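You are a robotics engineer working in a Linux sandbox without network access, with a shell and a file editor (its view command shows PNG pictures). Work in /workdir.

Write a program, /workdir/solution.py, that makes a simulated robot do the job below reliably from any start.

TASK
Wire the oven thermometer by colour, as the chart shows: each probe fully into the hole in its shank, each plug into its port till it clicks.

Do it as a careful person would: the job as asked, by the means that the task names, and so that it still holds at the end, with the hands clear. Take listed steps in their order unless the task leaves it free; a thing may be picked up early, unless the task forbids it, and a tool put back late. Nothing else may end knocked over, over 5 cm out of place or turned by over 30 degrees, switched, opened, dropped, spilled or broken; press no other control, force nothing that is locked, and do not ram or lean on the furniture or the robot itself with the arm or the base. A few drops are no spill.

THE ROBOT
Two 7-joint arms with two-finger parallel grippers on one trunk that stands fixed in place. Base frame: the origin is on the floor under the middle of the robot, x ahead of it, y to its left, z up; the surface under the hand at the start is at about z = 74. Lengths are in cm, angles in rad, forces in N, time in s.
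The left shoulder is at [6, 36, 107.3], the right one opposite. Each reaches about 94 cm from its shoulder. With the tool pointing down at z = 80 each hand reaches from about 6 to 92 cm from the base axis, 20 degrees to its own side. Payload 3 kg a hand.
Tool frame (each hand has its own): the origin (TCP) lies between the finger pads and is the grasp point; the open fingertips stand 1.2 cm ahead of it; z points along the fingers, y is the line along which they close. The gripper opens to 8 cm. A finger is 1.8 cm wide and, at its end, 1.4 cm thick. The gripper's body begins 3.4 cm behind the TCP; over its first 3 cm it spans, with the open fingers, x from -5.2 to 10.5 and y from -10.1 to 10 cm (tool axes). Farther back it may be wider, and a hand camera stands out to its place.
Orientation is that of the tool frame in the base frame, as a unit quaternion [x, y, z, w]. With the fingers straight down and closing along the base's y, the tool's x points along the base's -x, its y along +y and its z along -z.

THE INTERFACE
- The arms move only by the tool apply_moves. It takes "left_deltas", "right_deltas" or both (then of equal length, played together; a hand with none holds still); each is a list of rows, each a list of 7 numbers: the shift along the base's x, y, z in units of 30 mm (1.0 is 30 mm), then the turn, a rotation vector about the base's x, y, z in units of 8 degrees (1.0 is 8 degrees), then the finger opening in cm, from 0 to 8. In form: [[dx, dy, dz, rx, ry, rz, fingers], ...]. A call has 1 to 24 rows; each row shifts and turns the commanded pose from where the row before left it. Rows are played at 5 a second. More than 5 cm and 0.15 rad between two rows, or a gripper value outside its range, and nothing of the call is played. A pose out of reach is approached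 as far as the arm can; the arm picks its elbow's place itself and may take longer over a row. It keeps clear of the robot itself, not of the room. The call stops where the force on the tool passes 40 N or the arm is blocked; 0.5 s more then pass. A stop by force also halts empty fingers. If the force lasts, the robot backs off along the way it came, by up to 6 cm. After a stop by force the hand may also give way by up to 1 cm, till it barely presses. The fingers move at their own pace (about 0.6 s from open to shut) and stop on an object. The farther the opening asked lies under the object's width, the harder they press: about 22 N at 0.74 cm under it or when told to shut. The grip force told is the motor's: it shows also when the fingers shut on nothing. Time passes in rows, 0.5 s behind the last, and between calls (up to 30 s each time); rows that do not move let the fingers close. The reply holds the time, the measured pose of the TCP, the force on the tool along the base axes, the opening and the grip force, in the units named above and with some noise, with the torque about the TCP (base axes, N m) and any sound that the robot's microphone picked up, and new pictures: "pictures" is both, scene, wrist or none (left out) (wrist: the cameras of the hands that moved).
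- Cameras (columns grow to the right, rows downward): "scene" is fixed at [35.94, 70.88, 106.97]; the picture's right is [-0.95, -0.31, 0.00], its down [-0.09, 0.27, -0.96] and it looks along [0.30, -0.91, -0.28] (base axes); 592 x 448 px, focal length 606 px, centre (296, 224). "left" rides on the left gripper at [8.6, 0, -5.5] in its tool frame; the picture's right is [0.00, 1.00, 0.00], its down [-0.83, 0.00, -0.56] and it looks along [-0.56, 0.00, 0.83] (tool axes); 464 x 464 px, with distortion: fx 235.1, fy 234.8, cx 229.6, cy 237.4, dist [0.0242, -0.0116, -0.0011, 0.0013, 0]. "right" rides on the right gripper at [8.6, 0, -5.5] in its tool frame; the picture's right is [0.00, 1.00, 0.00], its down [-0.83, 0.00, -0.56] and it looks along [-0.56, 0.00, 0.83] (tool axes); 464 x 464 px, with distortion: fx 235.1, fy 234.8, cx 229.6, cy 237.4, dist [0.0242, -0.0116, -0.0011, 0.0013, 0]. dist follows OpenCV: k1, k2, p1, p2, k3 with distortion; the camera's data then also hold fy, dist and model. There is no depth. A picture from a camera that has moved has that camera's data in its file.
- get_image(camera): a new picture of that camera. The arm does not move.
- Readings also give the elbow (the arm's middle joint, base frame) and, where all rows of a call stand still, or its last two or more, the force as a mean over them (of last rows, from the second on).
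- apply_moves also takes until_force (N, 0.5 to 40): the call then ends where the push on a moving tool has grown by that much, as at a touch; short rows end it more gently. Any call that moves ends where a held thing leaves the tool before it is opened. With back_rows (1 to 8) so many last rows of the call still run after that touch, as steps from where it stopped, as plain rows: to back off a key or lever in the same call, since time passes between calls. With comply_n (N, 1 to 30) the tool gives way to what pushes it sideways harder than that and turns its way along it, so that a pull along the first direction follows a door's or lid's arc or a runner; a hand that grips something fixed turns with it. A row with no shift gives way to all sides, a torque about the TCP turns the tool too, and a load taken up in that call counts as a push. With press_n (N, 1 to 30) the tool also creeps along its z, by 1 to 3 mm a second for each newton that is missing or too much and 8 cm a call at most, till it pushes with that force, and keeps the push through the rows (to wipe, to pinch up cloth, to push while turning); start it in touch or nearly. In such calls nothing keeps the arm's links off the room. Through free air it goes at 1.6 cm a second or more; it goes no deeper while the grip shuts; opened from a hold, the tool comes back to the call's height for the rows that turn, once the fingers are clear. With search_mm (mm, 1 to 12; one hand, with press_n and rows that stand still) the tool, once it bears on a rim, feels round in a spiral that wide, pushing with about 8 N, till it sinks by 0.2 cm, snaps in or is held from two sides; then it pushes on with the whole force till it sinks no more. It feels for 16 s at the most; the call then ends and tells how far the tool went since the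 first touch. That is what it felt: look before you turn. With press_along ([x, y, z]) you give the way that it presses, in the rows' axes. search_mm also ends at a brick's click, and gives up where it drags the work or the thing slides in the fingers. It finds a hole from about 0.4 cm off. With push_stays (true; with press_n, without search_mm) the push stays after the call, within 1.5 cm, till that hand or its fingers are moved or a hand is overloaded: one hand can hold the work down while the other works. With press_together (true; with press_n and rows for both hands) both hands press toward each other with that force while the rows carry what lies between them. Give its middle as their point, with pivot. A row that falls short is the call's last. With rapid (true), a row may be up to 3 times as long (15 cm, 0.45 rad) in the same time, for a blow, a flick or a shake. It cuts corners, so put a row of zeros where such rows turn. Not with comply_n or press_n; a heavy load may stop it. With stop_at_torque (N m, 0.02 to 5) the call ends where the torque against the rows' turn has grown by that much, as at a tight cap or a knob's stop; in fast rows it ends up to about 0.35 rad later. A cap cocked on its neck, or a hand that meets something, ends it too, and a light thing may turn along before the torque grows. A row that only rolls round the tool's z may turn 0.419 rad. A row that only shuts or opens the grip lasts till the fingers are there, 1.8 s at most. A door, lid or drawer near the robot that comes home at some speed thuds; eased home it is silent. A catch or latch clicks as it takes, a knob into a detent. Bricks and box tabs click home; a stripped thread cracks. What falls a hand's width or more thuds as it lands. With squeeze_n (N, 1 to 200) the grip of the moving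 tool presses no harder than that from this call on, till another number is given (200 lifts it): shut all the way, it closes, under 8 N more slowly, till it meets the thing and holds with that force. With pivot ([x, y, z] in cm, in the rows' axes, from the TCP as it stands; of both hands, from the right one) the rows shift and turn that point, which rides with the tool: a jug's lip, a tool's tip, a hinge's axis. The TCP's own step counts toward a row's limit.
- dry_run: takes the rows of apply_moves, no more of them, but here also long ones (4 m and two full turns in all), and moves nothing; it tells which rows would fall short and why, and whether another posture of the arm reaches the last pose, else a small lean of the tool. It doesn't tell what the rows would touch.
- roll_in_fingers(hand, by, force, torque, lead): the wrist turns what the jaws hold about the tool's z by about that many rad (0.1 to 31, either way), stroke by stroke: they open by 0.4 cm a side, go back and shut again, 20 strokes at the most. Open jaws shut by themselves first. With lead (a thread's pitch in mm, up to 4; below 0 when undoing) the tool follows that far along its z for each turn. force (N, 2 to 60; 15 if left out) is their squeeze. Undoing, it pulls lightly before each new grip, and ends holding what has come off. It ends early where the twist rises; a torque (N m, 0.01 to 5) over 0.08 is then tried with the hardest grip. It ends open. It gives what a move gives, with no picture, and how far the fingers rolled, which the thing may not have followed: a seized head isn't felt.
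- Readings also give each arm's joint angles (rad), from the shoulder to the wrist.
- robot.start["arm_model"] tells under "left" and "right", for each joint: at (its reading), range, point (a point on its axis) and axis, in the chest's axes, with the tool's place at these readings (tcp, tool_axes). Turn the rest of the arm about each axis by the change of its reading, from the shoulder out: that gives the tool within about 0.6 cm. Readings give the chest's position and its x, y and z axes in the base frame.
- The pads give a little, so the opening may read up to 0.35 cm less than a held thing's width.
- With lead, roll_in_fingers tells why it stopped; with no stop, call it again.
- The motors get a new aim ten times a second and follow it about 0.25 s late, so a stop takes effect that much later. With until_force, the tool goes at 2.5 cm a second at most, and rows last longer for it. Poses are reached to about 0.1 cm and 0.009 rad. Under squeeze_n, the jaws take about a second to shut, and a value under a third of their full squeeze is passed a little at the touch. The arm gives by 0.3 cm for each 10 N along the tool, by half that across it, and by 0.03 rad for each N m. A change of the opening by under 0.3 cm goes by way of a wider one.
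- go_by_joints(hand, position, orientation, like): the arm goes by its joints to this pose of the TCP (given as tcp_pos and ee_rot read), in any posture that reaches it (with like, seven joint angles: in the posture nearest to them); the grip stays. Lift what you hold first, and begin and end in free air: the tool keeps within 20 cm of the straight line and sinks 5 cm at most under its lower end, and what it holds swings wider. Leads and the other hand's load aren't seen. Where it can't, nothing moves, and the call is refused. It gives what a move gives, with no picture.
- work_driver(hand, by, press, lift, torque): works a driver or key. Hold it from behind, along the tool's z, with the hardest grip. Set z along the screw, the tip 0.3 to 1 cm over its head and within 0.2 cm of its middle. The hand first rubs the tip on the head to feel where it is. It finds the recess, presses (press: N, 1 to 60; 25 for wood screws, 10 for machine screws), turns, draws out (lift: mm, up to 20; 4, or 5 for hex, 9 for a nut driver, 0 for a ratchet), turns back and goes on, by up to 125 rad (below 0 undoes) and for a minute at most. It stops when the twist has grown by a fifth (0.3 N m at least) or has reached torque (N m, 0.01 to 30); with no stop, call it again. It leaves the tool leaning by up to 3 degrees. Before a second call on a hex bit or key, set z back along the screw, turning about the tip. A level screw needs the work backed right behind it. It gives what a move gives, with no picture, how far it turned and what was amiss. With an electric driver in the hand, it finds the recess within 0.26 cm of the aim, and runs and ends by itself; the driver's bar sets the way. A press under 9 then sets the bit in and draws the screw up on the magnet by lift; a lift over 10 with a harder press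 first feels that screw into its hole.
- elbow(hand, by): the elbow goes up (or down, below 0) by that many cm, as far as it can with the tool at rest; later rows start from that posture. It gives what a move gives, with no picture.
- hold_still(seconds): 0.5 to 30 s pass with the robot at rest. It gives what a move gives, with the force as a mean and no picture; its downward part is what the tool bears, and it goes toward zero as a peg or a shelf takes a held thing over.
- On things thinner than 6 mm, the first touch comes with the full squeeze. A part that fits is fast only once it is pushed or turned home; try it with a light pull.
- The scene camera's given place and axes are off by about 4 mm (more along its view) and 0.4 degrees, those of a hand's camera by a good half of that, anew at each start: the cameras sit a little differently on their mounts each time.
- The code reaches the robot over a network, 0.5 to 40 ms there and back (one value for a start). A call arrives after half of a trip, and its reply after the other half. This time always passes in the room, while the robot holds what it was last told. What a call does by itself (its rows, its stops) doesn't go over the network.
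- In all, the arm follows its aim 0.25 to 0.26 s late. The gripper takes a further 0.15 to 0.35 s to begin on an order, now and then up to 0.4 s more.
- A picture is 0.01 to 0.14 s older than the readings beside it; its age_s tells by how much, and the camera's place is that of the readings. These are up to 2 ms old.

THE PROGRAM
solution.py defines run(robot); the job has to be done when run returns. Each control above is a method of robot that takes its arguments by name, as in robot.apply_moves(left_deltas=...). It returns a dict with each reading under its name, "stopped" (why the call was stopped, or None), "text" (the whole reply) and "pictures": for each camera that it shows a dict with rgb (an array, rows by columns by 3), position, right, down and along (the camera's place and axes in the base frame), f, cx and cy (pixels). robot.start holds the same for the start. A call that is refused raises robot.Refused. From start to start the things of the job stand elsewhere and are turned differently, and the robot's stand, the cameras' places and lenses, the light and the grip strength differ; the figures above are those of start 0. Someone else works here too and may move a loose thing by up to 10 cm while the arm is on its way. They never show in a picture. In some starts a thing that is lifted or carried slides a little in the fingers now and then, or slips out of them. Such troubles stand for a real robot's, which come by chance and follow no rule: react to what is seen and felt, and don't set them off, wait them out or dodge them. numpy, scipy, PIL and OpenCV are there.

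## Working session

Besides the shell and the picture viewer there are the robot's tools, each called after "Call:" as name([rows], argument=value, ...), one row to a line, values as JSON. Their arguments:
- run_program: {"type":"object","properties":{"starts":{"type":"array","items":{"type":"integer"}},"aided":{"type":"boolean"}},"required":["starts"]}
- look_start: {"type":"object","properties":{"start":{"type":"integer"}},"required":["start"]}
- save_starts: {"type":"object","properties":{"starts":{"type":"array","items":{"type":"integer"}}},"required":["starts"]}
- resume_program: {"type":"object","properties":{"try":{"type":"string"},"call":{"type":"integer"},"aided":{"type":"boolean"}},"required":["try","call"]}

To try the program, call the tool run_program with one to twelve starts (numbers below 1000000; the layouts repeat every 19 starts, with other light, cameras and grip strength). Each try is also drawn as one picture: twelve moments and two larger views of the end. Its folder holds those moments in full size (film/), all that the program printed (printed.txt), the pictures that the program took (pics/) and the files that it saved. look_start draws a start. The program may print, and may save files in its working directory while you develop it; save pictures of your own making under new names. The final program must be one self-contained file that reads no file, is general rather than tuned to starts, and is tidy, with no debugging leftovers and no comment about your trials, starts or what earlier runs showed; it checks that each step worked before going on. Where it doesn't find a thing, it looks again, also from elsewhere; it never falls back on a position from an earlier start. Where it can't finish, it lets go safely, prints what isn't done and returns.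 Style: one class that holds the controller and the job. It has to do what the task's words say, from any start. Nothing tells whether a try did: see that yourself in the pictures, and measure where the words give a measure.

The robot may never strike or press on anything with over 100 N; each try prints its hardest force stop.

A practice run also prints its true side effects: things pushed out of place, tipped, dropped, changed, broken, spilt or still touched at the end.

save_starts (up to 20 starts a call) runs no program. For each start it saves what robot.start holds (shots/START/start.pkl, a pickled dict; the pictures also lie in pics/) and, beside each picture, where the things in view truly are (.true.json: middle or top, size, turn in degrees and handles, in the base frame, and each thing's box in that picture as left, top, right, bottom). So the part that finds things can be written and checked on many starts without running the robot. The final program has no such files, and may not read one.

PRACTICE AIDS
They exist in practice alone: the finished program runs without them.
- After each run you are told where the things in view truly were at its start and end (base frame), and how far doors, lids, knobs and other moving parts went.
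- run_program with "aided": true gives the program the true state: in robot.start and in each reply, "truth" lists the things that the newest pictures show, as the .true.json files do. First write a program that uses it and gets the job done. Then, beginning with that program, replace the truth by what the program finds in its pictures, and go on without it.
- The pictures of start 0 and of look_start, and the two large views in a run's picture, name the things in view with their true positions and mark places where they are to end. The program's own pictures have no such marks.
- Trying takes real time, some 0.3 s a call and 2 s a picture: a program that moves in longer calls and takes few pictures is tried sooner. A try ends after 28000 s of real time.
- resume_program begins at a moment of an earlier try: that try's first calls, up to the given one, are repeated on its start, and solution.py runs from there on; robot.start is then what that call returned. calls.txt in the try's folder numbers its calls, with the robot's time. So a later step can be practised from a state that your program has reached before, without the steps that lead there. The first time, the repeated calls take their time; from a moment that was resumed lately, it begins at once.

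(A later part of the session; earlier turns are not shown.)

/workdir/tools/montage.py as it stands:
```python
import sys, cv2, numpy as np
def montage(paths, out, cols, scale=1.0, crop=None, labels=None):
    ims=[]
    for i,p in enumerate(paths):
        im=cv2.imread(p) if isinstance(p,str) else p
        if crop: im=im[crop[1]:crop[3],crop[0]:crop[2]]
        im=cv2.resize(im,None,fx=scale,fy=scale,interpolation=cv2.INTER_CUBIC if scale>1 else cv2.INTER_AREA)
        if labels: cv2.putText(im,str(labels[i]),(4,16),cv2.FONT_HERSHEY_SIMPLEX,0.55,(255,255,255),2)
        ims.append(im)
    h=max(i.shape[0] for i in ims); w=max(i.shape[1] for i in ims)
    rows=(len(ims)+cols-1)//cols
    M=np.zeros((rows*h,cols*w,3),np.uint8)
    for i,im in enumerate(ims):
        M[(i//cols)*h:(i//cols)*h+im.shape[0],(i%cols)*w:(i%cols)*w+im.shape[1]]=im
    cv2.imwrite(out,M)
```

```bash
cd /workdir && cat src/c_calib.py && cat tools/lib.py && cat tools/brief.py
```

```text
# --------------------------------------------------------------------------------------------------- calibration

def port_row(middle, yaw, ranks):
    return middle + np.outer(ranks - 1.5, heading(yaw)) * PORT_PITCH


def row_pose(ports):
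    """The middle and direction of the row of ports, and each colour's rank along it."""
    places = np.array([ports[colour] for colour in COLOURS])
    middle = places.mean(0)
    way = np.linalg.svd(places - middle)[2][0]
    way = way * np.sign(way[1])
    return middle, yaw_of(way), np.argsort(np.argsort(places @ way))


def fit_mounts(views, ports, holes):
    """Finds both cameras' mounting errors together with the ports and holes, from several views with each hand.

    Gives the mounts, the ports and the holes, or None where the views do not agree."""
    middle, yaw, ranks = row_pose(ports)
    first = state = np.concatenate([np.zeros(12), middle, [yaw], *(holes[colour] for colour in COLOURS)])
    pull = np.concatenate([[0.7, 0.7, 0.7, 30, 30, 30] * 2, np.full(16, 0.02)])
    taken = [view for hand in HANDS for view in views[hand]]

    def marks(values):
        for hand, mount in zip(HANDS, values[:12].reshape(2, 6)):
            for view in views[hand]:
                set_mount(view, mount)
        return np.vstack([port_row(values[12:15], values[15], ranks), values[16:].reshape(4, 3)])

    def errors(values):
        points = marks(values)
        misses = (np.array([project(view, points) for view in taken]) - pixels)[found]
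        heights = points[4:, 2] - points[0, 2] - HOLE_HEIGHT + PORT_HEIGHT
        return np.concatenate([misses.ravel(), (values - first) * pull, heights * 2])

    for stage in range(3):
        points = marks(state)
        pixels, found = np.zeros((len(taken), 8, 2)), np.zeros((len(taken), 8), bool)
        for i, view in enumerate(taken):
            rough = (find_ports(view, points[0, 2] - PORT_HEIGHT) if stage == 0 else None) or dict(zip(COLOURS, points))
            fits = [fit_disc(view, colour, rough[colour]) for colour in COLOURS]
            fits += [fit_hole(view, hole, 1.1) for hole in points[4:]]
            pixels[i] = project(view, np.array([place for place, _ in fits]))
            steep = unit(view.eye - points)[:, 2] > 0.5
            found[i] = steep & (np.array([quality for _, quality in fits]) > [0.8] * 4 + [0.6 if stage else 2] * 4)
        if found.sum() < 2 * len(taken):
            return None
        state = least_squares(errors, state, loss="soft_l1", f_scale=0.25, x_scale=np.clip(0.2 / pull, 0, 0.5)).x
    misses = np.abs(errors(state)[:2 * found.sum()])
    if np.percentile(misses, 85) > 0.5:
        return None
    points = marks(state)
    dev("fit", found.sum(1), np.percentile(misses, [50, 85, 100]), state[:12] * np.tile([1, 1, 1, 57, 57, 57], 2))  # DEV
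    return dict(zip(HANDS, state[:12].reshape(2, 6))), dict(zip(COLOURS, points[:4])), dict(zip(COLOURS, points[4:]))

import sys,os,pickle,json,glob,time
import numpy as np, cv2
np.set_printoptions(precision=2,suppress=True,linewidth=200)
exec('\n'.join(open(f).read() for f in sorted(glob.glob('/workdir/src/[a-c]_*.py'))))
sys.path.insert(0,'/workdir/tools')
from montage import montage
def vw(pic,read,h,mount=np.zeros(6)):
    return make_view(pic,np.array(read[h+'_tcp_pos']),Rotation.from_quat(read[h+'_ee_rot']).as_matrix(),read[h+'_grip_width'],mount)
def start_views(n):
    S=pickle.load(open(f'/workdir/shots/{n}/start.pkl','rb')); T={}
    for f in glob.glob(f'/workdir/shots/{n}/pics/*.true.json'):
        for t in json.load(open(f))['things']: T[t['name']]=t
    return {h:vw(S['pictures'][h],S,h) for h in HANDS},T
def draw_peg(im,view,peg,col=(255,255,255),s=1):
    a,b,c=[tuple(np.round(project(view,peg.shoulder+peg.way*k)*s).astype(int)) for k in (METAL[peg.kind],0,-GRIP[peg.kind])]
    cv2.line(im,a,b,(255,0,255),1); cv2.line(im,b,c,col,1); cv2.putText(im,f'{peg.kind[:2]}{peg.rating:.2f}',(c[0]+4,c[1]),0,.4,col,1)
def bgr(view): return np.ascontiguousarray(view.rgb[...,::-1].astype(np.uint8))
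def dev(*a): print(*a)
def load(run,start=None):
    d=glob.glob(f"/workdir/runs/{run:03d}_*"+("" if start is None else "start%d"%start))[0]; return d,pickle.load(open(d+'/log.pkl','rb'))
def ev(e): return vw(e['pic'],e['read'],e['cam'],e['mount'])
def at(L,call): return min(L,key=lambda e:abs(e['call']-call))
def show(items,cols=4,scale=1.0,crop=None):
    E=[]
    for run,start,calls in items:
        d,L=load(run,start); E+=[(start,at(L,c)) for c in calls]
    montage([e['pic']['rgb'][...,::-1].copy() for _,e in E],'/workdir/view/a.png',cols,scale,crop,labels=[f"s{s} {e['call']} {e['tag']}" for s,e in E])
import sys,glob,re
for d in sorted(glob.glob(f'/workdir/runs/{int(sys.argv[1]):03d}_*')):
    if len(sys.argv)>2 and not d.endswith('start'+sys.argv[2]): continue
    print('==',d.split('/')[-1]); row=[]
    for l in open(d+'/dev.txt'):
        l=l.rstrip(); k=l.split()[2] if l.startswith('[') and len(l.split())>2 else ''
        n=re.findall(r'-?\d+\.?\d*',l.split('] ',1)[-1]); c=l.split()[0][1:] if l else ''
        if k=='found': w=l.split(); row.append(f"{c}:{w[3][0]}{w[4][1]} {w[6]}"+(' CROWD' if max(map(float,re.search(r'crowding \[(.*?)\]',l).group(1).split()))>.3 else '')+(' NOTFLAT' if 'flat False' in l else ''))
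        elif k=='relocate': row.append('reloc'+('' if ' True ' in l else 'FAIL')+n[-1])
        elif k=='took': row.append(f'took{n[0]}')
        elif k=='held': row.append(f'held{n[0]}/{n[1]}')
        elif k=='socket': row.append(f'sock{n[0]}/{(float(n[1])**2+float(n[2])**2)**.5:.2f}')
        elif k=='met': row.append(f'met{n[2]}')
        elif k in('searched','pushed','pressed'): row.append(f'{k[:4]}({n[-3 if k=="pressed" else 0]},{n[-2 if k=="pressed" else 1]},{n[-1 if k=="pressed" else 2]})')
        elif k=='RESULT': print(' '.join(row),l.split()[1],'' if l.endswith('True True') else 'FAILED '+l[-12:]); row=[]
        elif k in('fit','crowding','posture'): pass
        elif k=='calibrated': print('table',n[0])
        elif k=='depth': row.append('depth')
        else: row.append('<'+l[:int(sys.argv[3]) if len(sys.argv)>3 else 130]+'>')
    print(' '.join(row))
```

```bash
cd /workdir && sed -n 1,420p src/d_job.py
```

```text
# ----------------------------------------------------------------------------------------------------- the hand

def box_points(xs, ys, zs):
    return np.array(list(itertools.product(xs, ys, zs)), float)


def finger_points(opening):
    parts = [box_points((-wide, 0, wide), side * (opening / 2 + np.array([0, thick / 2, thick])), [z])
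             for side in (-1, 1) for wide, thick, z in ((0.9, 1.45, 1.2), (0.9, 1.5, -0.4), (1.1, 2.1, -1.9))]
    return np.vstack(parts)


BODY_POINTS = np.vstack([
    box_points((-1.9, 0, 1.9), np.linspace(-10.1, 10.1, 25), [-3.4]),
    box_points((-2.7, 2.7), np.linspace(-10.1, 10.1, 25), [-5.0]),
    box_points((-3.2, 3.2), np.linspace(-10.1, 10.1, 21), (-7.0, -9.0)),
    box_points((-5.2, -4), (-1.5, 0, 1.5), (-4.5, -6.3, -8.1)),
    *(box_points([x], (-2.1, -0.7, 0.7, 2.1), [z]) for x, z in ((9.6, -4.9), (11, -6.9), (7.6, -6.2), (5.5, -7))),
    *(heading(np.arange(0, 360, 20.0)) * 6 - UP * z for z in (12, 15, 18, 21, 24, 27))])


def box_distance(points, middle, back, half):
    """Signed distance to a level box whose first axis lies along `back`."""
    local = np.abs((points - middle) @ np.column_stack([back, np.cross(UP, back), UP])) - half
    return np.linalg.norm(np.maximum(local, 0), axis=-1) + np.minimum(local.max(-1), 0)


def segment_distance(points, start, end):
    span = end - start
    share = np.clip((points - start) @ span / (span @ span + 1e-9), 0, 1)
    return np.linalg.norm(points - start - share[..., None] * span, axis=-1)


# ------------------------------------------------------------------------------------------------------- the job

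class Wiring:
    LEAN = 45
    OPEN, PINCH_OPEN = 2.5, 2.2
    TAKE_BEHIND = {"probe": 3.0, "plug": 1.9}
    MAP_STEP = 0.25

    def __init__(self, robot):
        self.robot = robot
        self.reading = robot.start
        self.opening = {hand: 8.0 for hand in HANDS}
        self.yaw = {hand: 0.0 for hand in HANDS}
        self.mount = {hand: np.zeros(6) for hand in HANDS}
        self.table = 74.0
        self.ports = self.holes = None
        self.seated = set()
        self.lying = {}
        self.snapped = False
        self.map_grid = self.clutter = self.cords = self.clutter_gap = self.cord_gap = None

    # ------------------------------------------------------------------------------------------------ moving

    def tcp(self, hand):
        return np.array(self.reading[hand + "_tcp_pos"], float)

    def axes(self, hand):
        return Rotation.from_quat(self.reading[hand + "_ee_rot"]).as_matrix()

    def pose(self, hand):
        """The TCP's place, its yaw (counted on past half a turn) and its tilt."""
        axes = self.axes(hand)
        yaw = self.yaw[hand] + wrapped(yaw_of(axes[:, 1]) - 90 - self.yaw[hand])
        return self.tcp(hand), yaw, float(np.degrees(np.arctan2(axes[:, 2] @ heading(yaw), -axes[2, 2])))

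    def rows(self, hand, poses, step, turn):
        """Rows that lead from where the hand is through these poses."""
        last, place, axes = self.pose(hand), self.tcp(hand), self.axes(hand)
        rows = []
        for pose in poses:
            angle = np.hypot(pose[1] - last[1], pose[2] - last[2])
            count = int(np.ceil(max(distance(pose[0], last[0]) / step, angle / turn, 1)))
            for share in np.arange(1, count + 1) / count:
                next_place, yaw, tilt = (a + share * (b - a) for a, b in zip(last, pose))
                next_axes = tool_axes(yaw, tilt)
                turn_by = Rotation.from_matrix(next_axes @ axes.T).as_rotvec(degrees=True)
                rows.append([float(v) for v in (*(next_place - place) / 3, *turn_by / 8, self.opening[hand])])
                place, axes = next_place, next_axes
            last = pose
        return rows

    def send(self, hand, rows, **options):
        self.reading = self.robot.apply_moves(**{hand + "_deltas": rows}, **options)
        self.yaw[hand] = self.pose(hand)[1]
        self.snapped = self.snapped or any("heard" in line and "snap" in line for line in self.reading["text"].split("\n"))
        return self.reading

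    def rest(self, hand, count=1, **options):
        return self.send(hand, [[0.0] * 6 + [float(self.opening[hand])]] * count, **options)

    def move(self, hand, *poses, step=2.6, turn=7.0, **options):
        """Goes through the poses; tells whether the hand arrived."""
        rows = self.rows(hand, poses, step, turn)
        for first in range(0, len(rows), 22):
            if self.send(hand, rows[first:first + 22], **options)["stopped"]:
                "until_force" in options or dev("stopped", hand, poses[-1], self.tcp(hand), self.reading["stopped"][:160])  # DEV
                return False
        place, yaw, tilt = self.pose(hand)
        if not (distance(place, poses[-1][0]) < 0.6 and np.hypot(yaw - poses[-1][1], tilt - poses[-1][2]) < 4):  # DEV
            dev("short", hand, poses[-1], self.pose(hand), self.reading[hand + "_joint angles"])  # DEV
        return distance(place, poses[-1][0]) < 0.6 and np.hypot(yaw - poses[-1][1], tilt - poses[-1][2]) < 4

    def shift(self, hand, by, **options):
        place, yaw, tilt = self.pose(hand)
        return self.move(hand, (place + by, yaw, tilt), **options)

    def grip(self, hand, opening):
        self.opening[hand] = opening
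        return self.rest(hand, 2)[hand + "_grip_width"]

    def high(self, pose):
        """The pose raised to the height at which the hand and what it holds pass over everything."""
        return np.array([*pose[0][:2], max(pose[0][2], self.table + 17.5)]), pose[1], pose[2]

    def way_to(self, hand, pose):
        return [self.high(self.pose(hand)), self.high(pose), pose]

    def travel(self, hand, pose, **options):
        return self.move(hand, *self.way_to(hand, pose), **options)

    def reaches(self, hand, poses):
        for step in (10, 20, 40):
            rows = self.rows(hand, poses, step, 3 * step)
            if len(rows) <= 24:
                break
        try:
            text = self.robot.dry_run(**{hand + "_deltas": rows})["text"]
        except self.robot.Refused:
            return False
        if "every row is in reach" not in text:  # DEV
            dev("unreached", hand, poses[-1], text[:230])  # DEV
        return "every row is in reach" in text

    def within_arm(self, hand, pose):
        """A quick test of whether the arm is long enough for the pose."""
        shoulder = np.array(self.robot.start["chest position"]) + [6, 36 * SIDE[hand], 0]
        axes = tool_axes(pose[1], pose[2])
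        wrist = pose[0] - 20.7 * axes[:, 2]
        back = shoulder - wrist
        level = back - axes[:, 2] * (back @ axes[:, 2])
        return 36 < np.linalg.norm(back - 8.8 * unit(level)) < 70

    def park(self, hand):
        """Takes the hand out of the other's way, with the arm in the posture it had at the start."""
        middle = self.row()[0] if self.ports else np.array([58.0, 0, 0])
        place = np.array([52, middle[1] + 30 * SIDE[hand], self.table + 27])
        self.travel(hand, (place, 0, 0))
        home = self.robot.start[hand + "_joint angles"]
        if np.abs(np.subtract(self.reading[hand + "_joint angles"], home)).max() > 1.3:
            dev("posture", hand, self.reading[hand + "_joint angles"])  # DEV
            try:
                self.reading = self.robot.go_by_joints(hand=hand, position=[float(v) for v in place],
                                                       orientation=[0.0, 1.0, 0.0, 0.0], like=list(home))
                self.yaw[hand] = 0.0
            except self.robot.Refused:
                pass

    # ----------------------------------------------------------------------------------------------- looking

    def look(self, hand):
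        reply = self.rest(hand, pictures="wrist")
        dev_view(self, hand, reply)  # DEV
        return make_view(reply["pictures"][hand], self.tcp(hand), self.axes(hand), reply[hand + "_grip_width"],
                         self.mount[hand])

    @staticmethod
    def view_pose(target, yaw, tilt, away):
        """The pose in which the camera has the target a little above the picture's middle, this far away."""
        axes = tool_axes(yaw, tilt)
        sight = axes @ CAMERA_AXES @ unit([0, -0.12, 1])
        return target - sight * away - axes @ CAMERA_PLACE, yaw, tilt

    def look_at(self, hand, target, yaw, tilt, away):
        self.travel(hand, self.view_pose(target, yaw, tilt, away))
        return self.look(hand)

    def row(self):
        """The middle of the row of ports, and the level direction from the thermometer's display toward it."""
        middle, yaw, _ = row_pose(self.ports)
        return middle, heading(yaw - 90)

    def tin(self):
        """The middle of the row of holes, and the level direction from the holes toward the bones."""
        middle, yaw, _ = row_pose(self.holes)
        return middle, heading(yaw - 90)

    def socket(self, colour, kind):
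        return (self.holes if kind == "probe" else self.ports)[colour]

    def find_thermometer(self):
        for hand in HANDS:
            view = make_view(self.robot.start["pictures"][hand], self.tcp(hand), self.axes(hand), 8, self.mount[hand])
            self.ports = self.ports or find_ports(view, self.table)
        for hand in HANDS:
            for x, y in ((60, 8), (48, 16), (66, 22)):
                if not self.ports:
                    view = self.look_at(hand, np.array([x, y * SIDE[hand], self.table]), 0, -15, 32)
                    self.ports = find_ports(view, self.table)
            self.park(hand)
        return bool(self.ports)

    def calibrate(self):
        """Looks at ports and holes from several sides with both hands, to place them and the cameras exactly."""
        views = {hand: [] for hand in HANDS}
        holes = None
        for hand in HANDS:
            for yaw, tilt, away in ((0, -12, 21), (-70, -34, 22), (-100, 0, 20), (-40, 15, 19), (30, 10, 21),
                                    (55, -35, 22)):
                middle, back = self.row()
                view = self.look_at(hand, middle + back * (2 if tilt < -20 else 5), yaw * SIDE[hand], tilt, away)
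                views[hand].append(view)
                if not holes:
                    self.ports = find_ports(view, self.table) or self.ports
                    holes = find_holes(view, self.table, self.ports)
            self.park(hand)
        fit = holes and fit_mounts(views, self.ports, holes)
        if fit:
            self.mount, self.ports, self.holes = fit
            self.table = self.row()[0][2] - PORT_HEIGHT
            dev_calibrated(self)  # DEV
        return bool(fit)

    def update_sockets(self, view):
        """Places the ports and the free holes anew from a view from above; tells whether all were seen."""
        ports = find_ports(view, self.table) or self.ports
        fits = [fit_disc(view, colour, ports[colour]) for colour in COLOURS]
        clear = np.array([quality > 0.5 for _, quality in fits])
        if clear.sum() >= 2:
            _, _, ranks = row_pose(ports)
            design = np.column_stack([np.ones(4), ranks - 1.5])
            weight = np.array([quality ** 4 for _, quality in fits]) * clear
            middle, way = np.linalg.lstsq(design * weight[:, None],
                                          np.array([place for place, _ in fits]) * weight[:, None], rcond=None)[0]
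            self.ports = dict(zip(COLOURS, port_row(middle, yaw_of(way), ranks)))
        seen = clear.sum() >= 2
        for colour in COLOURS:
            if (colour, "probe") not in self.seated:
                place, quality = fit_hole(view, self.holes[colour], 1.8)
                seen = seen and quality > 0.55
                if quality > 0.55:
                    self.holes[colour] = place
        return seen

    def check_sockets(self, hand):
        for yaw, away in ((0, 22), (-35, 24), (30, 30)):
            middle, back = self.row()
            view = self.look_at(hand, middle + back * 4, yaw * SIDE[hand], -14, away)
            if self.update_sockets(view):
                return True
        return False

    def update_map(self, view):
        """Notes where the view shows something other than the bare table: bulky clutter, and cords or pegs."""
        if self.map_grid is None:
            self.map_grid = level_grid([*self.row()[0][:2], self.table + 0.3], 60, self.MAP_STEP)
            self.clutter, self.cords = np.zeros((2, *self.map_grid.shape[:2]), bool)
        grid = self.map_grid
        seen = (sample(view, view.seen, grid) > 0.99) & (unit(view.eye - grid)[..., 2] > 0.55)
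        warmth = cv2.GaussianBlur(sample(view, view.warmth, grid), (0, 0), 1.5)
        tint = np.max([sample(view, view.tint[colour], grid) for colour in COLOURS], 0)
        foreign = seen & ((warmth < 0.25 * np.median(warmth[seen])) | (tint > 0.5))
        bulky = cv2.morphologyEx(foreign.astype(np.uint8), cv2.MORPH_OPEN, np.ones((10, 10), np.uint8)) > 0
        thin = cv2.morphologyEx(tint, cv2.MORPH_TOPHAT, np.ones((9, 9), np.uint8)) > 0.14
        self.clutter[seen], self.cords[seen] = bulky[seen], thin[seen]
        self.clutter &= self.known_distance(grid + UP) > 5.5
        self.clutter_gap, self.cord_gap = (cv2.distanceTransform((~mask).astype(np.uint8), cv2.DIST_L2, 5) * self.MAP_STEP
                                           for mask in (self.clutter, self.cords))

    def on_map(self, layer, points):
        cells = np.clip(np.round((points - self.map_grid[0, 0]) / self.MAP_STEP).astype(int), 0, len(layer) - 1)
        return layer[cells[..., 1], cells[..., 0]]

    def look_alikes(self, colour):
        """Places of things in this colour that are no lying pegs."""
        places = [self.ports[colour], self.holes[colour] + self.tin()[1] * TIE_DISTANCE + UP * (TIE_HEIGHT - HOLE_HEIGHT)]
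        return places + [self.socket(colour, kind) + UP * height for kind in KINDS if (colour, kind) in self.seated
                         for height in (1, GRIP[kind] - 0.5)]

    def note_pegs(self, view, middle, mistaken):
        """Notes the loose pegs that the view shows."""
        for key, peg in list(self.lying.items()):
            if sample(view, view.seen, peg.shoulder + np.outer([1, -5], peg.way)).min() > 0.5:
                del self.lying[key]
        hole_middle, back = self.tin()
        for colour in COLOURS:
            if all((colour, kind) in self.seated for kind in KINDS):
                continue
            for peg in find_pegs(view, colour, self.table + RADIUS, middle, 32):
                place, key = grip_middle(peg), (colour, peg.kind)
                if (key in self.seated or (place - hole_middle) @ back > 14
                        or any(segment_distance(other, view.eye, place) < 1.5 for other in self.look_alikes(colour))
                        or any(distance(other[:2], place[:2]) < 2 for other in mistaken)
                        or sample(view, view.seen, peg.shoulder + np.outer([0.5, -GRIP[peg.kind] - 0.5], peg.way)).min() < 0.5):
                    continue
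                peg.rating -= 0.25 * (self.on_map(self.clutter_gap, place) < 1) + 0.2 * (self.known_distance(place) < 0.5)
                if peg.rating > (self.lying[key].rating if key in self.lying else 0.42):
                    self.lying[key] = peg

    def search(self, hand, colour, kind, mistaken):
        """Looks over the table for the peg, first on the hand's own side, then farther afield."""
        for x, y in ((1, 20), (-10, 14), (12, 17), (3, 0), (0, 34), (0, -18)):
            middle = np.array([self.row()[0][0] + x, self.tin()[0][1] + y * SIDE[hand], self.table])
            looker = hand if y >= 0 else other_hand(hand)
            if looker != hand:
                self.park(hand)
            self.opening[looker] = 8.0
            view = self.look_at(looker, middle, 0, -22, 29)
            if looker != hand:
                self.park(looker)
            self.update_map(view)
            self.lying.pop((colour, kind), None)
            self.note_pegs(view, middle, mistaken)
            dev_map(self, view)  # DEV
            if (colour, kind) in self.lying:
                return self.lying[colour, kind]
        return None

    def nearest_hand(self, hand, peg):
        return hand if (peg.shoulder[1] - self.row()[0][1]) * SIDE[hand] > -8 else other_hand(hand)

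    def inspect(self, hand, peg):
        """Places the peg exactly from near by. Gives it, or None where it isn't there, and a view of it."""
        if self.known_distance(peg.shoulder + np.outer(np.linspace(1, -GRIP[peg.kind] - 1, 5), peg.way)).min() > 0.9:
            if self.can_take(hand, peg, 0.5):
                self.opening[hand] = self.OPEN
                place, yaw, tilt = self.take_pose(peg)
                self.travel(hand, (place + UP * 4, yaw, tilt))
                view = self.look(hand)
            else:
                view = self.look_at(hand, grip_middle(peg), 0, -22, 20)
            for seen in find_pegs(view, peg.colour, self.table + RADIUS, grip_middle(peg), 12):
                if seen.kind == peg.kind and seen.rating > 0.72:
                    return seen, view
        return self.inspect_in_depth(hand, peg)

    def inspect_in_depth(self, hand, peg):
        """Places a peg that may lie on something from two views, one on either side of it."""
        middle, still = grip_middle(peg), np.zeros(3)
        self.opening[hand] = 8.0
        views = [self.look_at(hand, middle + unit(np.cross(UP, peg.way)) * aside, 0, -25, 23) for aside in (-5, 5)]
        found = []
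        for height in self.table + RADIUS + np.array([0, 0.8, 1.6, 2.4, 3.2, 4.2, 5.2, 6.2]):
            for guess in find_pegs(views[0], peg.colour, height, middle, 7)[:2]:
                free = [(axis, still) for axis in np.eye(3)] + [(still, UP * 0.5), (still, np.cross(UP, guess.way) * 0.6)]
                found += [refine_peg(views, changed(guess, kind=kind), free, 0.45) for kind in KINDS]
        best = max((one for one in found if one.kind == peg.kind), key=lambda one: one.rating, default=None)
        dev("depth", best and (best.rating, best.shoulder, best.way, dev_error(best)))  # DEV
        if best is None or best.rating < 0.5 or any(
                one.rating > best.rating + 0.05 and axis_distance(best, grip_middle(one)) < 0.8 for one in found):
            return None, views[0]
        flat = self.refit_flat(views, best)
        return (flat if flat.rating > best.rating - 0.06 else best), views[0]

    def refit_flat(self, views, peg):
        """Places the peg anew, taken to lie flat on the table near where it was."""
        flat = changed(peg, way=unit(peg.way * [1, 1, 0]), shoulder=np.array([*peg.shoulder[:2], self.table + RADIUS]))
        still = np.zeros(3)
        return refine_peg(views, flat, [((1, 0, 0), still), ((0, 1, 0), still), (still, UP * 0.5)], 0.25)

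    @staticmethod
    def crowding(view, peg, spots, wide):
        """For spots along the peg's axis: how plainly a cord or another peg shows between pads this wide apart."""
        side = unit(np.cross(UP, peg.way))
        along = np.asarray(spots, float)[:, None, None] + np.linspace(-1.05, 1.05, 15)[:, None]
        across = np.linspace(-wide / 2, wide / 2, 23)
        points = peg.shoulder + along[..., None] * peg.way + across[:, None] * side
        bulk = np.where((along < 0.5) & (along > -GRIP[peg.kind] - 0.6), RADIUS + 0.3, 0.55)
        own = np.abs(across) < np.where(along < -GRIP[peg.kind] - RELIEF, wide, bulk)
        shown = [(sample(view, view.tint[colour], points) - np.median(view.tint[colour])) * ~(own & (colour == peg.colour))
                 for colour in COLOURS]
        return np.sort(np.max(shown, 0).reshape(len(along), -1))[:, -6]

    # ---------------------------------------------------------------------------------------------- planning

    def known_distance(self, points):
        """Distance to the thermometer, the tin's rim, the shanks, the standing pegs and the chart behind the tin."""
        middle, back = self.row()
        gaps = [box_distance(points, middle - back * 1.7 - UP * 1.6, back, [3.75, 6.75, 1.6])]
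        middle, back = self.tin()
        height = points[..., 2] - self.table
        outline = box_distance(points * [1, 1, 0], middle * [1, 1, 0] + back * 2.8, back, [8.6, 14.3, 50])
        gaps.append(np.hypot(outline, np.maximum(height - 2.6, 0)) - 0.3)
        for hole in self.holes.values():
            core = hole - UP * 2.75
            gaps += [segment_distance(points, core - back * 0.9, core + back * 2.5) - 2.75,
                     segment_distance(points, core, core + back * 9) - 1.4]
        for colour, kind in self.seated:
            foot = self.socket(colour, kind)
            gaps.append(segment_distance(points, foot, foot + UP * (GRIP[kind] + RELIEF)) - RADIUS)
        gaps.append(np.maximum(13.5 + 0.15 * height - (points - middle) @ back,
                               np.abs((points - middle) @ np.cross(UP, back)) - 23))
        return np.min(gaps, 0)

    def clearance(self, pose, opening, apart_from, clutter=True):
        """The least gap between the hand and all that stands or lies on the table, but for one peg."""
        points = pose[0] + np.vstack([finger_points(opening), BODY_POINTS]) @ tool_axes(pose[1], pose[2]).T
        gap = self.known_distance(points).min()
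        if clutter:
            over = np.maximum(points[:, 2] - self.table - 3.3, 0)
            gap = min(gap, np.hypot(self.on_map(self.clutter_gap, points), over).min())
        for key, peg in self.lying.items():
            if key != apart_from:
                gap = min(gap, axis_distance(peg, points).min() - RADIUS + 0.3)
        return gap

    def take_pose(self, peg):
        """The leaning pose in which the flat peg is taken to be set in."""
        place = peg.shoulder - peg.way * self.TAKE_BEHIND[peg.kind]
        return np.array([*place[:2], self.table + 1.57]), yaw_of(-peg.way), -self.LEAN

    def can_take(self, hand, peg, room):
        pose = self.take_pose(peg)
        return (-95 < pose[1] * SIDE[hand] < 60 and self.within_arm(hand, self.high(pose)) and self.within_arm(hand, pose)
                and self.clearance(pose, self.OPEN, (peg.colour, peg.kind)) > room)

    def free_places(self, hand, mover, peg, least):
```

```bash
cd /workdir && sed -n 421,900p src/d_job.py
```

```text
        """Poses at least this far off in which the peg would lie clear and well for `hand`, the handiest first."""
        middle, hole = self.row()[0], self.holes[peg.colour]
        length = GRIP[peg.kind] + RELIEF
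        tail = peg.shoulder - peg.way * length
        others = [grip_middle(other) for key, other in self.lying.items() if key != (peg.colour, peg.kind)]
        own_yaw = yaw_of(-peg.way)
        options = []
        for x, y, yaw in itertools.product(np.arange(-22, 8, 1.5), np.arange(-8, 36, 1.5), (-60, -40, -20, 0, 20)):
            way = -heading(yaw * SIDE[hand])
            shoulder = np.array([middle[0] + x, middle[1] + y * SIDE[hand], self.table + RADIUS])
            rear = shoulder - way * length
            if distance(shoulder, peg.shoulder) > least and (peg.kind == "probe" or distance(rear, hole) < 32):
                cost = 0.2 * distance(rear, tail) + 0.3 * max(0, (tail - rear) @ way) + 0.6 * max(0, 13 - y)
                cost += abs(wrapped(yaw * SIDE[hand] - own_yaw)) / 50 + 0.3 * max(0, 38 - shoulder[0])
                cost += sum(3 * max(0, 1 - segment_distance(other, tail, rear) / 3) for other in others)
                options.append((cost, changed(peg, shoulder=shoulder, way=way)))
        bed = box_points(np.arange(-length - 1, METAL[peg.kind] + 0.5, 0.8), (-1.2, 0, 1.2), [0])
        for room in (1.2, 0.6):
            for _, place in sorted(options, key=lambda option: option[0]):
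                points = place.shoulder + bed @ np.array([place.way, np.cross(UP, place.way), UP])
                if (min(self.on_map(self.cord_gap, points).min(), self.on_map(self.clutter_gap, points).min()) > room - 0.4
                        and self.known_distance(points).min() > 1 and self.within_arm(mover, (place.shoulder, 0, 0))
                        and self.can_take(hand, place, room)):
                    yield place

    # ---------------------------------------------------------------------------------------------- handling

    def lower(self, hand, pose, force=4.0):
        """Goes the last way down to the pose, gently; gives how far above it the hand ended."""
        place, yaw, tilt = pose
        if self.tcp(hand)[2] > place[2] + 1.6:
            self.move(hand, (place + UP * 1.2, yaw, tilt), step=0.5, until_force=force + 2)
        if self.tcp(hand)[2] < place[2] + 1.6:
            self.move(hand, pose, step=0.2, until_force=force)
        return self.tcp(hand)[2] - place[2]

    def back_away(self, hand):
        """Opens the fingers a little and rises."""
        if self.opening[hand] < self.OPEN:
            self.grip(hand, self.OPEN)
        self.shift(hand, UP * 4, step=1.3)

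    def pinches(self, hand, peg, view):
        """Spots along the peg with a pose for pinching it there from above, those clearest of cords first."""
        spots = np.concatenate([np.arange(-GRIP[peg.kind] + 0.1, 0, 0.3), np.arange(1.1, METAL[peg.kind] + 0.1, 0.3)])
        crowding = self.crowding(view, peg, spots, 2.2)
        dev("crowding", crowding.round(1))  # DEV
        near = np.array([np.max(crowding * np.exp(-np.abs(spots - spot) / 1.5)) for spot in spots])
        costs = 4 * (crowding > 0.3) + 2 * near + 0.15 * np.abs(spots + GRIP[peg.kind] / 2) + 0.6 * (spots > 0)
        options = []
        for (spot, cost), half_turns, tilt in itertools.product(zip(spots, costs), (0, -1, 1, -2), (0, 20, -20)):
            place = peg.shoulder + peg.way * spot
            reach = 1.2 * np.cos(np.radians(tilt)) + 0.9 * abs(np.sin(np.radians(tilt)))
            place[2] = max(place[2] - 0.36 - abs(tilt) / 120, self.table + 0.1) + reach
            pose = place, yaw_of(-peg.way) + 180 * half_turns, tilt
            if -185 < pose[1] < 85 and self.within_arm(hand, pose):
                gap = self.clearance(pose, self.PINCH_OPEN, (peg.colour, peg.kind), clutter=False)
                options.append((cost + abs(pose[1]) / 120 + abs(tilt) / 30 + 6 * max(0, 0.7 - gap), spot, pose))
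        return [(spot, pose) for _, spot, pose in sorted(options, key=lambda option: option[0])]

    def relocate(self, hand, mover, peg, view, least):
        """`mover` pinches the peg from above and lays it down well for `hand`; gives where it should lie, or None."""
        places = list(itertools.islice(self.free_places(hand, mover, peg, least), 2))
        for (spot, pose), place in itertools.product(self.pinches(mover, peg, view)[:8], places):
            yaw = pose[1] + wrapped(yaw_of(place.way) - yaw_of(peg.way))
            yaw += 360 * ((yaw < -200) - (yaw > 160))
            above = (pose[0] - peg.shoulder - peg.way * spot)[2] + 0.06
            down = place.shoulder + place.way * spot + UP * above, yaw, pose[2]
            if yaw < 85 and self.reaches(mover, [*self.way_to(mover, pose), self.high(pose), self.high(down), down]):
                break
        else:
            dev("no plan", len(places))  # DEV
            return None
        self.opening[mover] = self.PINCH_OPEN
        self.travel(mover, (pose[0] + UP * 4, *pose[1:]))
        laid = self.lower(mover, pose) < 0.3 and self.grip(mover, 0.0) > 0.12
        dev("relocate", spot, pose, down, laid, self.reading[mover + "_grip_width"])  # DEV
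        if laid:
            level = max(pose[0][2] + 3, self.table + 8)
            over = [(np.array([*end[0][:2], level]), *end[1:]) for end in (pose, down)]
            path = [tuple(a + share * (b - a) for a, b in zip(*over)) for share in np.linspace(0, 1, 8)]
            if min(self.clearance(step, 6, (peg.colour, peg.kind), clutter=False) for step in path) < 2:
                over = [self.high(step) for step in over]
            self.move(mover, *over, (down[0] + UP * 3, *down[1:]), step=1.6)
            laid = self.reading[mover + "_grip_width"] > 0.12 and self.lower(mover, down, 3.0) < 1
        self.back_away(mover)
        return place if laid else None

    def take(self, hand, peg):
        """Takes the flat peg with the leaning hand; gives how it lies in the tool frame, or None."""
        pose = self.take_pose(peg)
        self.opening[hand] = self.OPEN
        if distance(self.tcp(hand), pose[0] + UP * 4) > 1.5:
            self.travel(hand, (pose[0] + UP * 4, *pose[1:]))
        if self.lower(hand, pose) < 0.22 and 1.0 < self.grip(hand, 0.0) < 1.4:
            peg = self.refit_flat([self.look(hand)], peg)
            shoulder, way = (peg.shoulder - self.tcp(hand)) @ self.axes(hand), peg.way @ self.axes(hand)
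            dev("took", self.reading[hand + "_grip_width"], peg.rating, shoulder, way, dev_error(peg))  # DEV
            if peg.rating > 0.5 and abs(shoulder[1]) < 0.25 and abs(way[1]) < 0.08:
                return changed(peg, shoulder=shoulder * [1, 0, 1], way=unit(way * [1, 0, 1]))
        dev("take failed", self.tcp(hand) - pose[0], self.reading[hand + "_grip_width"])  # DEV
        self.back_away(hand)
        return None

    def fetch(self, hand, colour, kind):
        """Finds the peg, frees it if need be and takes it; gives how it lies in the tool frame, or None."""
        peg, mistaken, failed = None, [], False
        for _ in range(8):
            expected = peg or self.search(hand, colour, kind, mistaken)
            if expected is None:
                return None
            mover = self.nearest_hand(hand, expected)
            if mover != hand:
                self.park(hand)
            peg, view = self.inspect(mover, expected)
            if peg is None:
                dev("mistaken", colour, kind, expected.shoulder, expected.rating)  # DEV
                mistaken.append(grip_middle(expected))
            else:
                self.lying[colour, kind] = peg
                self.update_map(view)
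                crowded = self.crowding(view, peg, np.linspace(-GRIP[kind] - 1, -1, 4), 2.8).max() > 0.3
                flat = abs(peg.way[2]) < 1e-3 and abs(peg.shoulder[2] - self.table - RADIUS) < 1e-3
                handy = flat and mover == hand and self.can_take(hand, peg, 0.4)
                dev("found", colour, kind, expected.rating, peg.rating, peg.shoulder, yaw_of(-peg.way), dev_error(peg), "crowding", self.crowding(view, peg, np.linspace(-GRIP[kind] - 1, -1, 4), 2.8), "flat", flat, "handy", handy)  # DEV
                if handy and not crowded and not failed and self.reaches(hand, [self.take_pose(peg)]):
                    held = self.take(hand, peg)
                    if held:
                        return held
                    peg, failed = None, True
                else:
                    peg, failed = self.relocate(hand, mover, peg, view, 8 if crowded else 2), False
            if mover != hand:
                self.park(mover)
        return None

    def over_socket(self, held, yaw, height):
        """The pose that holds the peg upright with its tip this high over its socket."""
        tilt = float(np.degrees(np.arctan2(held.way[0], held.way[2])))
        tip = held.shoulder + held.way * METAL[held.kind]
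        return self.socket(held.colour, held.kind) + UP * height - tool_axes(yaw, tilt) @ tip, yaw, tilt

    def approach(self, hand, held):
        """The way from the hand's own side to 4 cm over the socket, with the roomiest heading that the arm can take."""
        best = {"probe": -45, "plug": -62}[held.kind]
        options = []
        for yaw in np.arange(-95, 30, 6) * SIDE[hand]:
            seat = self.over_socket(held, yaw, -METAL[held.kind])
            body = seat[0] + BODY_POINTS @ tool_axes(*seat[1:]).T
            options.append((abs(yaw * SIDE[hand] - best) / 40 - 2 * min(self.known_distance(body).min(), 1.0), yaw, seat))
        for _, yaw, seat in sorted(options, key=lambda option: option[0])[:10]:
            hover = self.over_socket(held, yaw, 4)
            lane = self.high((hover[0] - heading(yaw) * 7, yaw, hover[2]))
            path = [self.high(self.pose(hand)), lane, hover]
            if self.reaches(hand, [*path, seat]):
                return path
        return None

    def refit_held(self, hand, view, held):
        """How the peg lies in the fingers now."""
        tcp, axes = self.tcp(hand), self.axes(hand)
        peg = changed(held, shoulder=tcp + axes @ held.shoulder, way=axes @ held.way)
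        dev_held(self, hand, view, peg)  # DEV
        peg = refine_peg([view], peg, [(peg.way, np.zeros(3))], 0.4)
        dev("held", peg.rating, ((peg.shoulder - tcp) @ axes - held.shoulder) @ held.way, dev_error(peg), self.reading[hand + "_grip_width"])  # DEV
        return changed(peg, shoulder=(peg.shoulder - tcp) @ axes, way=peg.way @ axes)

    def recheck_socket(self, view, colour, kind):
        """Corrects the socket's place from the view on the way down to it; tells whether it is still there."""
        known = self.socket(colour, kind)
        place, quality = fit_hole(view, known, 1.2) if kind == "probe" else fit_disc(view, colour, known)
        dev("socket", quality, place - known)  # DEV
        if quality < 0.5:
            return False
        known += (place - known) * (0.6 if distance(place, known) < 0.15 else 1)
        return True

    def press_home(self, hand, held, yaw):
        """Lowers the peg into its socket. Gives whether it went in at all, and whether it is home."""
        self.snapped = False
        metal = METAL[held.kind]
        seat = self.over_socket(held, yaw, -metal)

        def depth():
            return metal - (self.tcp(hand) - seat[0])[2]

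        if self.move(hand, self.over_socket(held, yaw, 0.5), step=0.5, until_force=4):
            self.move(hand, self.over_socket(held, yaw, 0.3))
            self.move(hand, self.over_socket(held, yaw, -min(metal, 1.3)), step=0.15, until_force=3)
        dev("met", (self.tcp(hand) - seat[0])[:2], depth())  # DEV
        if depth() < -0.5:
            return False, False
        if depth() < (0.8 if held.kind == "probe" else 0.36):
            self.rest(hand, 5, press_n=13, press_along=[0, 0, -1], search_mm=4)
            dev("searched", (self.tcp(hand) - seat[0])[:2], depth(), self.snapped, self.reading[hand + "_contact_force"])  # DEV
        elif not self.snapped:
            self.shift(hand, UP * (depth() - metal - 0.3), step=0.2, until_force=17)
            dev("pushed", (self.tcp(hand) - seat[0])[:2], depth(), self.snapped, self.reading[hand + "_contact_force"])  # DEV
        entered = self.snapped or depth() > (1.0 if held.kind == "probe" else 0.55)
        for force in (15, 20, 26):
            if entered and not self.snapped:
                self.rest(hand, 14, press_n=force, press_along=[0, 0, -1])
                dev("pressed", force, (self.tcp(hand) - seat[0])[:2], depth(), self.snapped)  # DEV
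        if entered:
            self.socket(held.colour, held.kind)[:2] += (self.tcp(hand) - seat[0])[:2]
        return entered, self.snapped

    def set_in(self, hand, held):
        """Carries the held peg to its socket and presses it in. Gives whether it went in, and whether it is home."""
        self.shift(hand, UP * 4, step=1.0)
        for _ in range(3):
            path = self.approach(hand, held)
            if path is None or not self.move(hand, *path, step=2.2) or self.reading[hand + "_grip_width"] < 0.9:
                break
            view = self.look(hand)
            held = self.refit_held(hand, view, held)
            if not self.recheck_socket(view, held.colour, held.kind):
                self.check_sockets(hand)
                continue
            entered, home = self.press_home(hand, held, path[-1][1])
            if entered:
                return entered, home
            self.shift(hand, UP * 4, step=1.0)
        return False, False

    def let_go(self, hand):
        """Leaves the seated peg backward along the fingers."""
        self.grip(hand, 2.3)
        self.shift(hand, -6 * self.axes(hand)[:, 2], step=1.2)
        self.look(hand)  # DEV

    def put_down(self, hand, held, taken_from):
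        """Lays the held peg flat again, in a free place near where it was."""
        if self.reading[hand + "_grip_width"] > 0.12:
            place, yaw, tilt = self.take_pose(next(self.free_places(hand, hand, taken_from, 0), taken_from))
            self.travel(hand, (place + UP * 5, yaw, tilt), step=2.0)
            self.lower(hand, (place + UP * 0.05, yaw, tilt), 2.0)
        self.back_away(hand)

    def connect(self, hand, colour, kind):
        held = self.fetch(hand, colour, kind)
        if held is None:
            return False
        taken_from = self.lying.pop((colour, kind))
        entered, home = self.set_in(hand, held)
        dev("RESULT", colour, kind, entered, home)  # DEV
        if entered:
            self.seated.add((colour, kind))
            self.let_go(hand)
        else:
            self.put_down(hand, held, taken_from)
        return entered

    def work(self):
        if not (self.find_thermometer() and any(self.calibrate() for _ in range(3))):
            print("Not done: the thermometer and the shanks were not found; nothing was wired.")
            return
        for kind in KINDS:
            order = sorted(COLOURS, key=lambda colour: self.socket(colour, kind)[1])
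            for hand, colours in (("left", order[2:]), ("right", order[1::-1])):
                self.opening[hand] = 8.0
                if self.seated:
                    self.check_sockets(hand)
                for colour in colours:
                    for _ in range(3):
                        if self.connect(hand, colour, kind):
                            break
                self.park(hand)
        print("Seated:", len(self.seated))


def other_hand(hand):
    return HANDS[1 - HANDS.index(hand)]


def run(robot):
    Wiring(robot).work()
```

```bash
cd /workdir && ls runs runs/007* | head -60 && python3 tools/brief.py 7
```

```text
runs:
002_start0
003_start0
004_start0
005_start0
006_start8
007_start13
007_start2
007_start6
007_start8

runs/007_start13:
calls.txt
dev.txt
film
film.png
log.pkl
map_030.jpg
map_063.jpg
map_099.jpg
map_132.jpg
map_168.jpg
map_201.jpg
map_237.jpg
map_288.jpg
pics
printed.txt
solution.py

runs/007_start2:
calls.txt
dev.txt
film
film.png
log.pkl
map_031.jpg
map_064.jpg
map_088.jpg
map_121.jpg
map_161.jpg
map_174.jpg
map_208.jpg
map_233.jpg
map_255.jpg
pics
printed.txt
solution.py

runs/007_start6:
calls.txt
dev.txt
film
film.png
log.pkl
map_030.jpg
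map_063.jpg
map_087.jpg
map_115.jpg
map_139.jpg
map_160.jpg
== 007_start13
table 74.00
<[5 10s] short left ([70.41 -2.95 89.68] -70 -34) ([72.16  2.11 91.52] -14.61 -16.68) (0.42 1.24 0.14 0.44 -0.07 1.75 0.23)> <[16 33s] short right ([72.87  3.35 90.29] 0 -12) ([72.31  2.48 91.45] -0.20 -11.71) (0.46 1.25 0.17 0.44 -0.06 1.63 0.53)> <[18 35s] short right ([70.41  9.48 89.68] 70 -34) ([72.23  2.52 91.55] 0.20 -12.05) (0.46 1.25 0.17 0.43 -0.05 1.64 0.52)> 32:yr 0.92 reloc1.13 44:yr 1.00 took1.14 held0.54/-0.07 sock0.78/0.03 met1.33 push(-0.02,-0.,3.60) 109s] 
65:rr 0.94 reloc1.13 77:rr 0.98 took1.15 held0.69/-0.03 sock0.78/0.06 met1.19 push(-0.,0.07,3.63) 166s] 
<[96 177s] short right ([72.14  3.35 91.19] 0 -14) ([71.46  2.58 91.59] -0.23 -13.55) (0.47 1.19 0.11 0.53 0.01 1.62 0.52)> 101:gr 0.92 reloc1.11 113:gr 0.96 took1.11 held0.57/-0.07 sock0.89/0.02 met1.39 push(-0.15,0.05,3.57) 230s] 
134:br 0.75 reloc1.11 146:br 0.83 took1.13 held0.35/-0.02 sock0.90/0.03 met1.21 push(-0.01,0.,3.67) 289s] 
170:yl 0.91 reloc1.11 182:yl 1.00 took1.14 held0.50/-0.01 sock1.00/0.03 met0.44 push(0.01,0.02,1.27) 350s] 
203:rl 0.93 reloc1.14 215:rl 0.99 took1.11 held0.71/-0.01 sock1.00/0.02 met0.46 push(0.01,-0.01,1.40) 406s] 
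<[234 418s] short right ([72.15  3.35 91.19] 0 -14) ([71.49  2.68 91.6 ] -0.24 -13.55) (0.43 1.25 0.29 0.45 -0.15 1.66 0.55)> 239:gl 0.92 reloc1.14 depth 255:gl 0.92 reloc1.13 267:gl 0.95 took1.13 held0.61/-0.02 sock1.00/0.06 met-0.04 sear(0.18,0.28,0.81) pres(0.16,0.27,0.92) pres(0.19,0.26,1.37) 506s] 
<[285 510s] short right ([64.19 -2.98 82.97] 65.56 47.22) ([64.16 -2.84 81.91] 65.51 46.00) (-0.39 1.01 0.83 2.06 -0.30 -0.14 -0.84> 290:bl 0.84 took1.16 held0.44/-0.01 sock1.00/0.03 met0.51 <[304 541s] short right ([65.9  -2.26 78.88] 59.13 44.77) ([65.92 -2.27 79.52] 59.13 45.23) (-0.26 1.03 0.79 1.99 0.09 -0.23 -1.08)> push(0.03,0.03,1.06) pres(0.05,0.04,1.45) 544s] 
<[307 548s] short right ([63.73 -5.94 83.34] 59.14 45.45) ([63.72 -5.91 82.56] 59.14 44.99) (-0.40 0.93 0.86 2.16 0.06 -0.23 -1.06)> <[309 553s] end cpu 17.89>
== 007_start2
table 73.99
<[19 42s] short right ([60.37 14.93 89.68] 70 -34) ([61.84 11.12 91.39] 25.86 -20.12) (0.62 1.26 0.20 0.42 -0.10 1.81 0.26)> 33:yr 0.91 CROWD reloc0.25 45:yr 0.99 took1.14 held0.53/-0.06 sock0.85/0.04 met1.13 push(0.11,-0.07,3.53) 117s] 
66:rr 0.98 took1.16 held0.69/0.01 sock0.85/0.04 met0.17 sear(-0.01,0.02,3.67) 154s] 
90:gr 0.94 reloc1.10 102:gr 0.99 took1.14 held0.54/-0.11 sock0.86/0.02 met0.08 sear(-0.01,-0.13,3.60) 220s] 
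depth 127:br 0.68 reloc1.12 139:br 0.88 took1.17 held0.40/-0.05 sock0.90/0.07 met1.31 push(0.02,0.09,3.64) 284s] 
163:yl 1.00 CROWD reloc1.22 176:yl 0.98 CROWD reloc1.12 188:yl 0.99 took1.16 held0.38/-0.09 sock1.00/0.03 met-0.05 sear(0.03,-0.19,0.84) pres(0.01,-0.18,1.27) 386s] 
210:rl 0.93 took1.13 held0.69/0.02 sock1.00/0.10 met0.27 sear(0.29,-0.06,1.43) 428s] 
235:gl 1.00 took1.13 held0.65/-0.05 sock1.00/0.08 met0.43 push(-0.04,-0.03,1.19) pres(-0.03,-0.01,1.42) 473s] 
257:bl 0.83 took1.14 held0.53/-0.05 sock1.00/0.02 met0.39 push(-0.01,0.01,1.35) 507s] 
<[275 515s] end cpu 18.52>
== 007_start6
table 74.00
<[3 8s] short left ([71.54 -4.78 90.29] 0 -12) ([71.35 -4.23 91.61] 0.00 -11.71) (0.48 1.22 0.15 0.49 -0.04 1.61 0.55)> <[5 10s] short left ([ 68.97 -10.43  89.68] -70 -34) ([71.32 -4.18 91.6 ] -0.33 -11.93) (0.48 1.23 0.15 0.48 -0.04 1.62 0.54)> <[18 37s] short right ([69.03  1.93 89.68] 70 -34) ([70.53 -2.   91.5 ] 25.79 -19.70) (0.45 1.22 0.13 0.47 -0.10 1.80 0.06)> 32:yr 0.85 reloc1.12 44:yr 0.99 took1.17 held0.51/-0.02 sock0.84/0.02 met1.25 push(-0.01,0.04,3.57) 110s] 
65:rr 0.96 took1.16 held0.67/0.01 sock0.76/0.03 met1.31 push(-0.06,0.01,3.64) 146s] 
89:gr 0.98 took1.16 held0.46/-0.05 sock0.50/0.06 held0.47/0.06 sock0.74/0.05 met1.35 push(-0.04,-0.02,3.69) 201s] 
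117:br 0.85 took1.16 held0.40/-0.11 sock0.73/0.04 met1.23 push(-0.06,-0.08,3.60) 236s] 
<[136 248s] short left ([70.81 -4.48 91.2 ] 0 -14) ([70.49 -3.98 91.59] 0.05 -13.78) (0.48 1.15 0.11 0.62 0.03 1.58 0.54)> 141:yl 0.99 took1.15 held0.49/-0.04 sock1.00/0.06 met0.38 push(0.04,0.06,1.30) 278s] 
162:rl 0.98 took1.20 held0.75/-0.04 sock1.00/0.09 met0.13 sear(-0.05,0.09,1.38) 314s] 
186:gl 0.98 took1.19 held0.61/-0.04 sock1.00/0.05 met0.16 sear(-0.03,0.01,1.41) 358s] 
207:bl 0.86 took1.17 held0.43/-0.03 sock1.00/0.04 met0.44 push(0.,-0.01,1.35) 392s] 
<[225 400s] end cpu 14.34>
== 007_start8
table 74.03
<[19 43s] short right ([58.46  9.04 89.68] 70 -34) ([58.9   7.95 91.52] 57.69 -30.04) (0.64 1.09 0.23 0.72 -0.32 1.85 -0.21)> 33:yr 0.93 took1.16 held0.55/-0.07 sock0.68/0.05 met1.31 push(-0.03,0.01,3.66) 95s] 
55:rr 0.90 reloc1.14 67:rr 0.99 took1.18 held0.69/0.02 sock0.30/0.71 held0.72/0.00 sock0.71/0.03 met0.09 sear(-0.04,0.06,3.67) 166s] 
96:gr 0.93 reloc1.13 108:gr 0.97 took1.15 held0.49/-0.17 sock0.88/0.02 met1.31 push(-0.09,0.02,3.52) 230s] 
129:br 0.72 reloc1.15 141:br 0.87 took1.15 held0.27/-0.02 sock0.89/0.03 met1.30 push(-0.02,0.02,3.62) 288s] 
165:yl 0.94 took1.22 held0.49/-0.04 sock1.00/0.08 met0.16 sear(0.04,-0.07,1.42) 330s] 
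186:rl 0.99 took1.15 held0.68/-0.03 sock1.00/0.08 met0.48 push(-0.01,0.03,1.25) pres(0.04,0.04,1.44) 369s] 
<[203 373s] short left ([51.75 12.1  83.27] -64.83 45.40) ([51.7  12.24 82.56] -64.77 44.86) (0.52 0.34 -0.09 2.39 2.00 0.55 -2.58)> 211:gl 0.92 reloc1.14 223:gl 0.91 took1.17 held0.57/-0.04 sock1.00/0.06 met0.09 sear(0.01,-0.01,1.41) 435s] 
244:bl 0.83 took1.16 held0.43/-0.00 sock1.00/0.07 met0.23 sear(-0.24,0.09,1.39) 475s] 
<[262 483s] end cpu 15.69>
```

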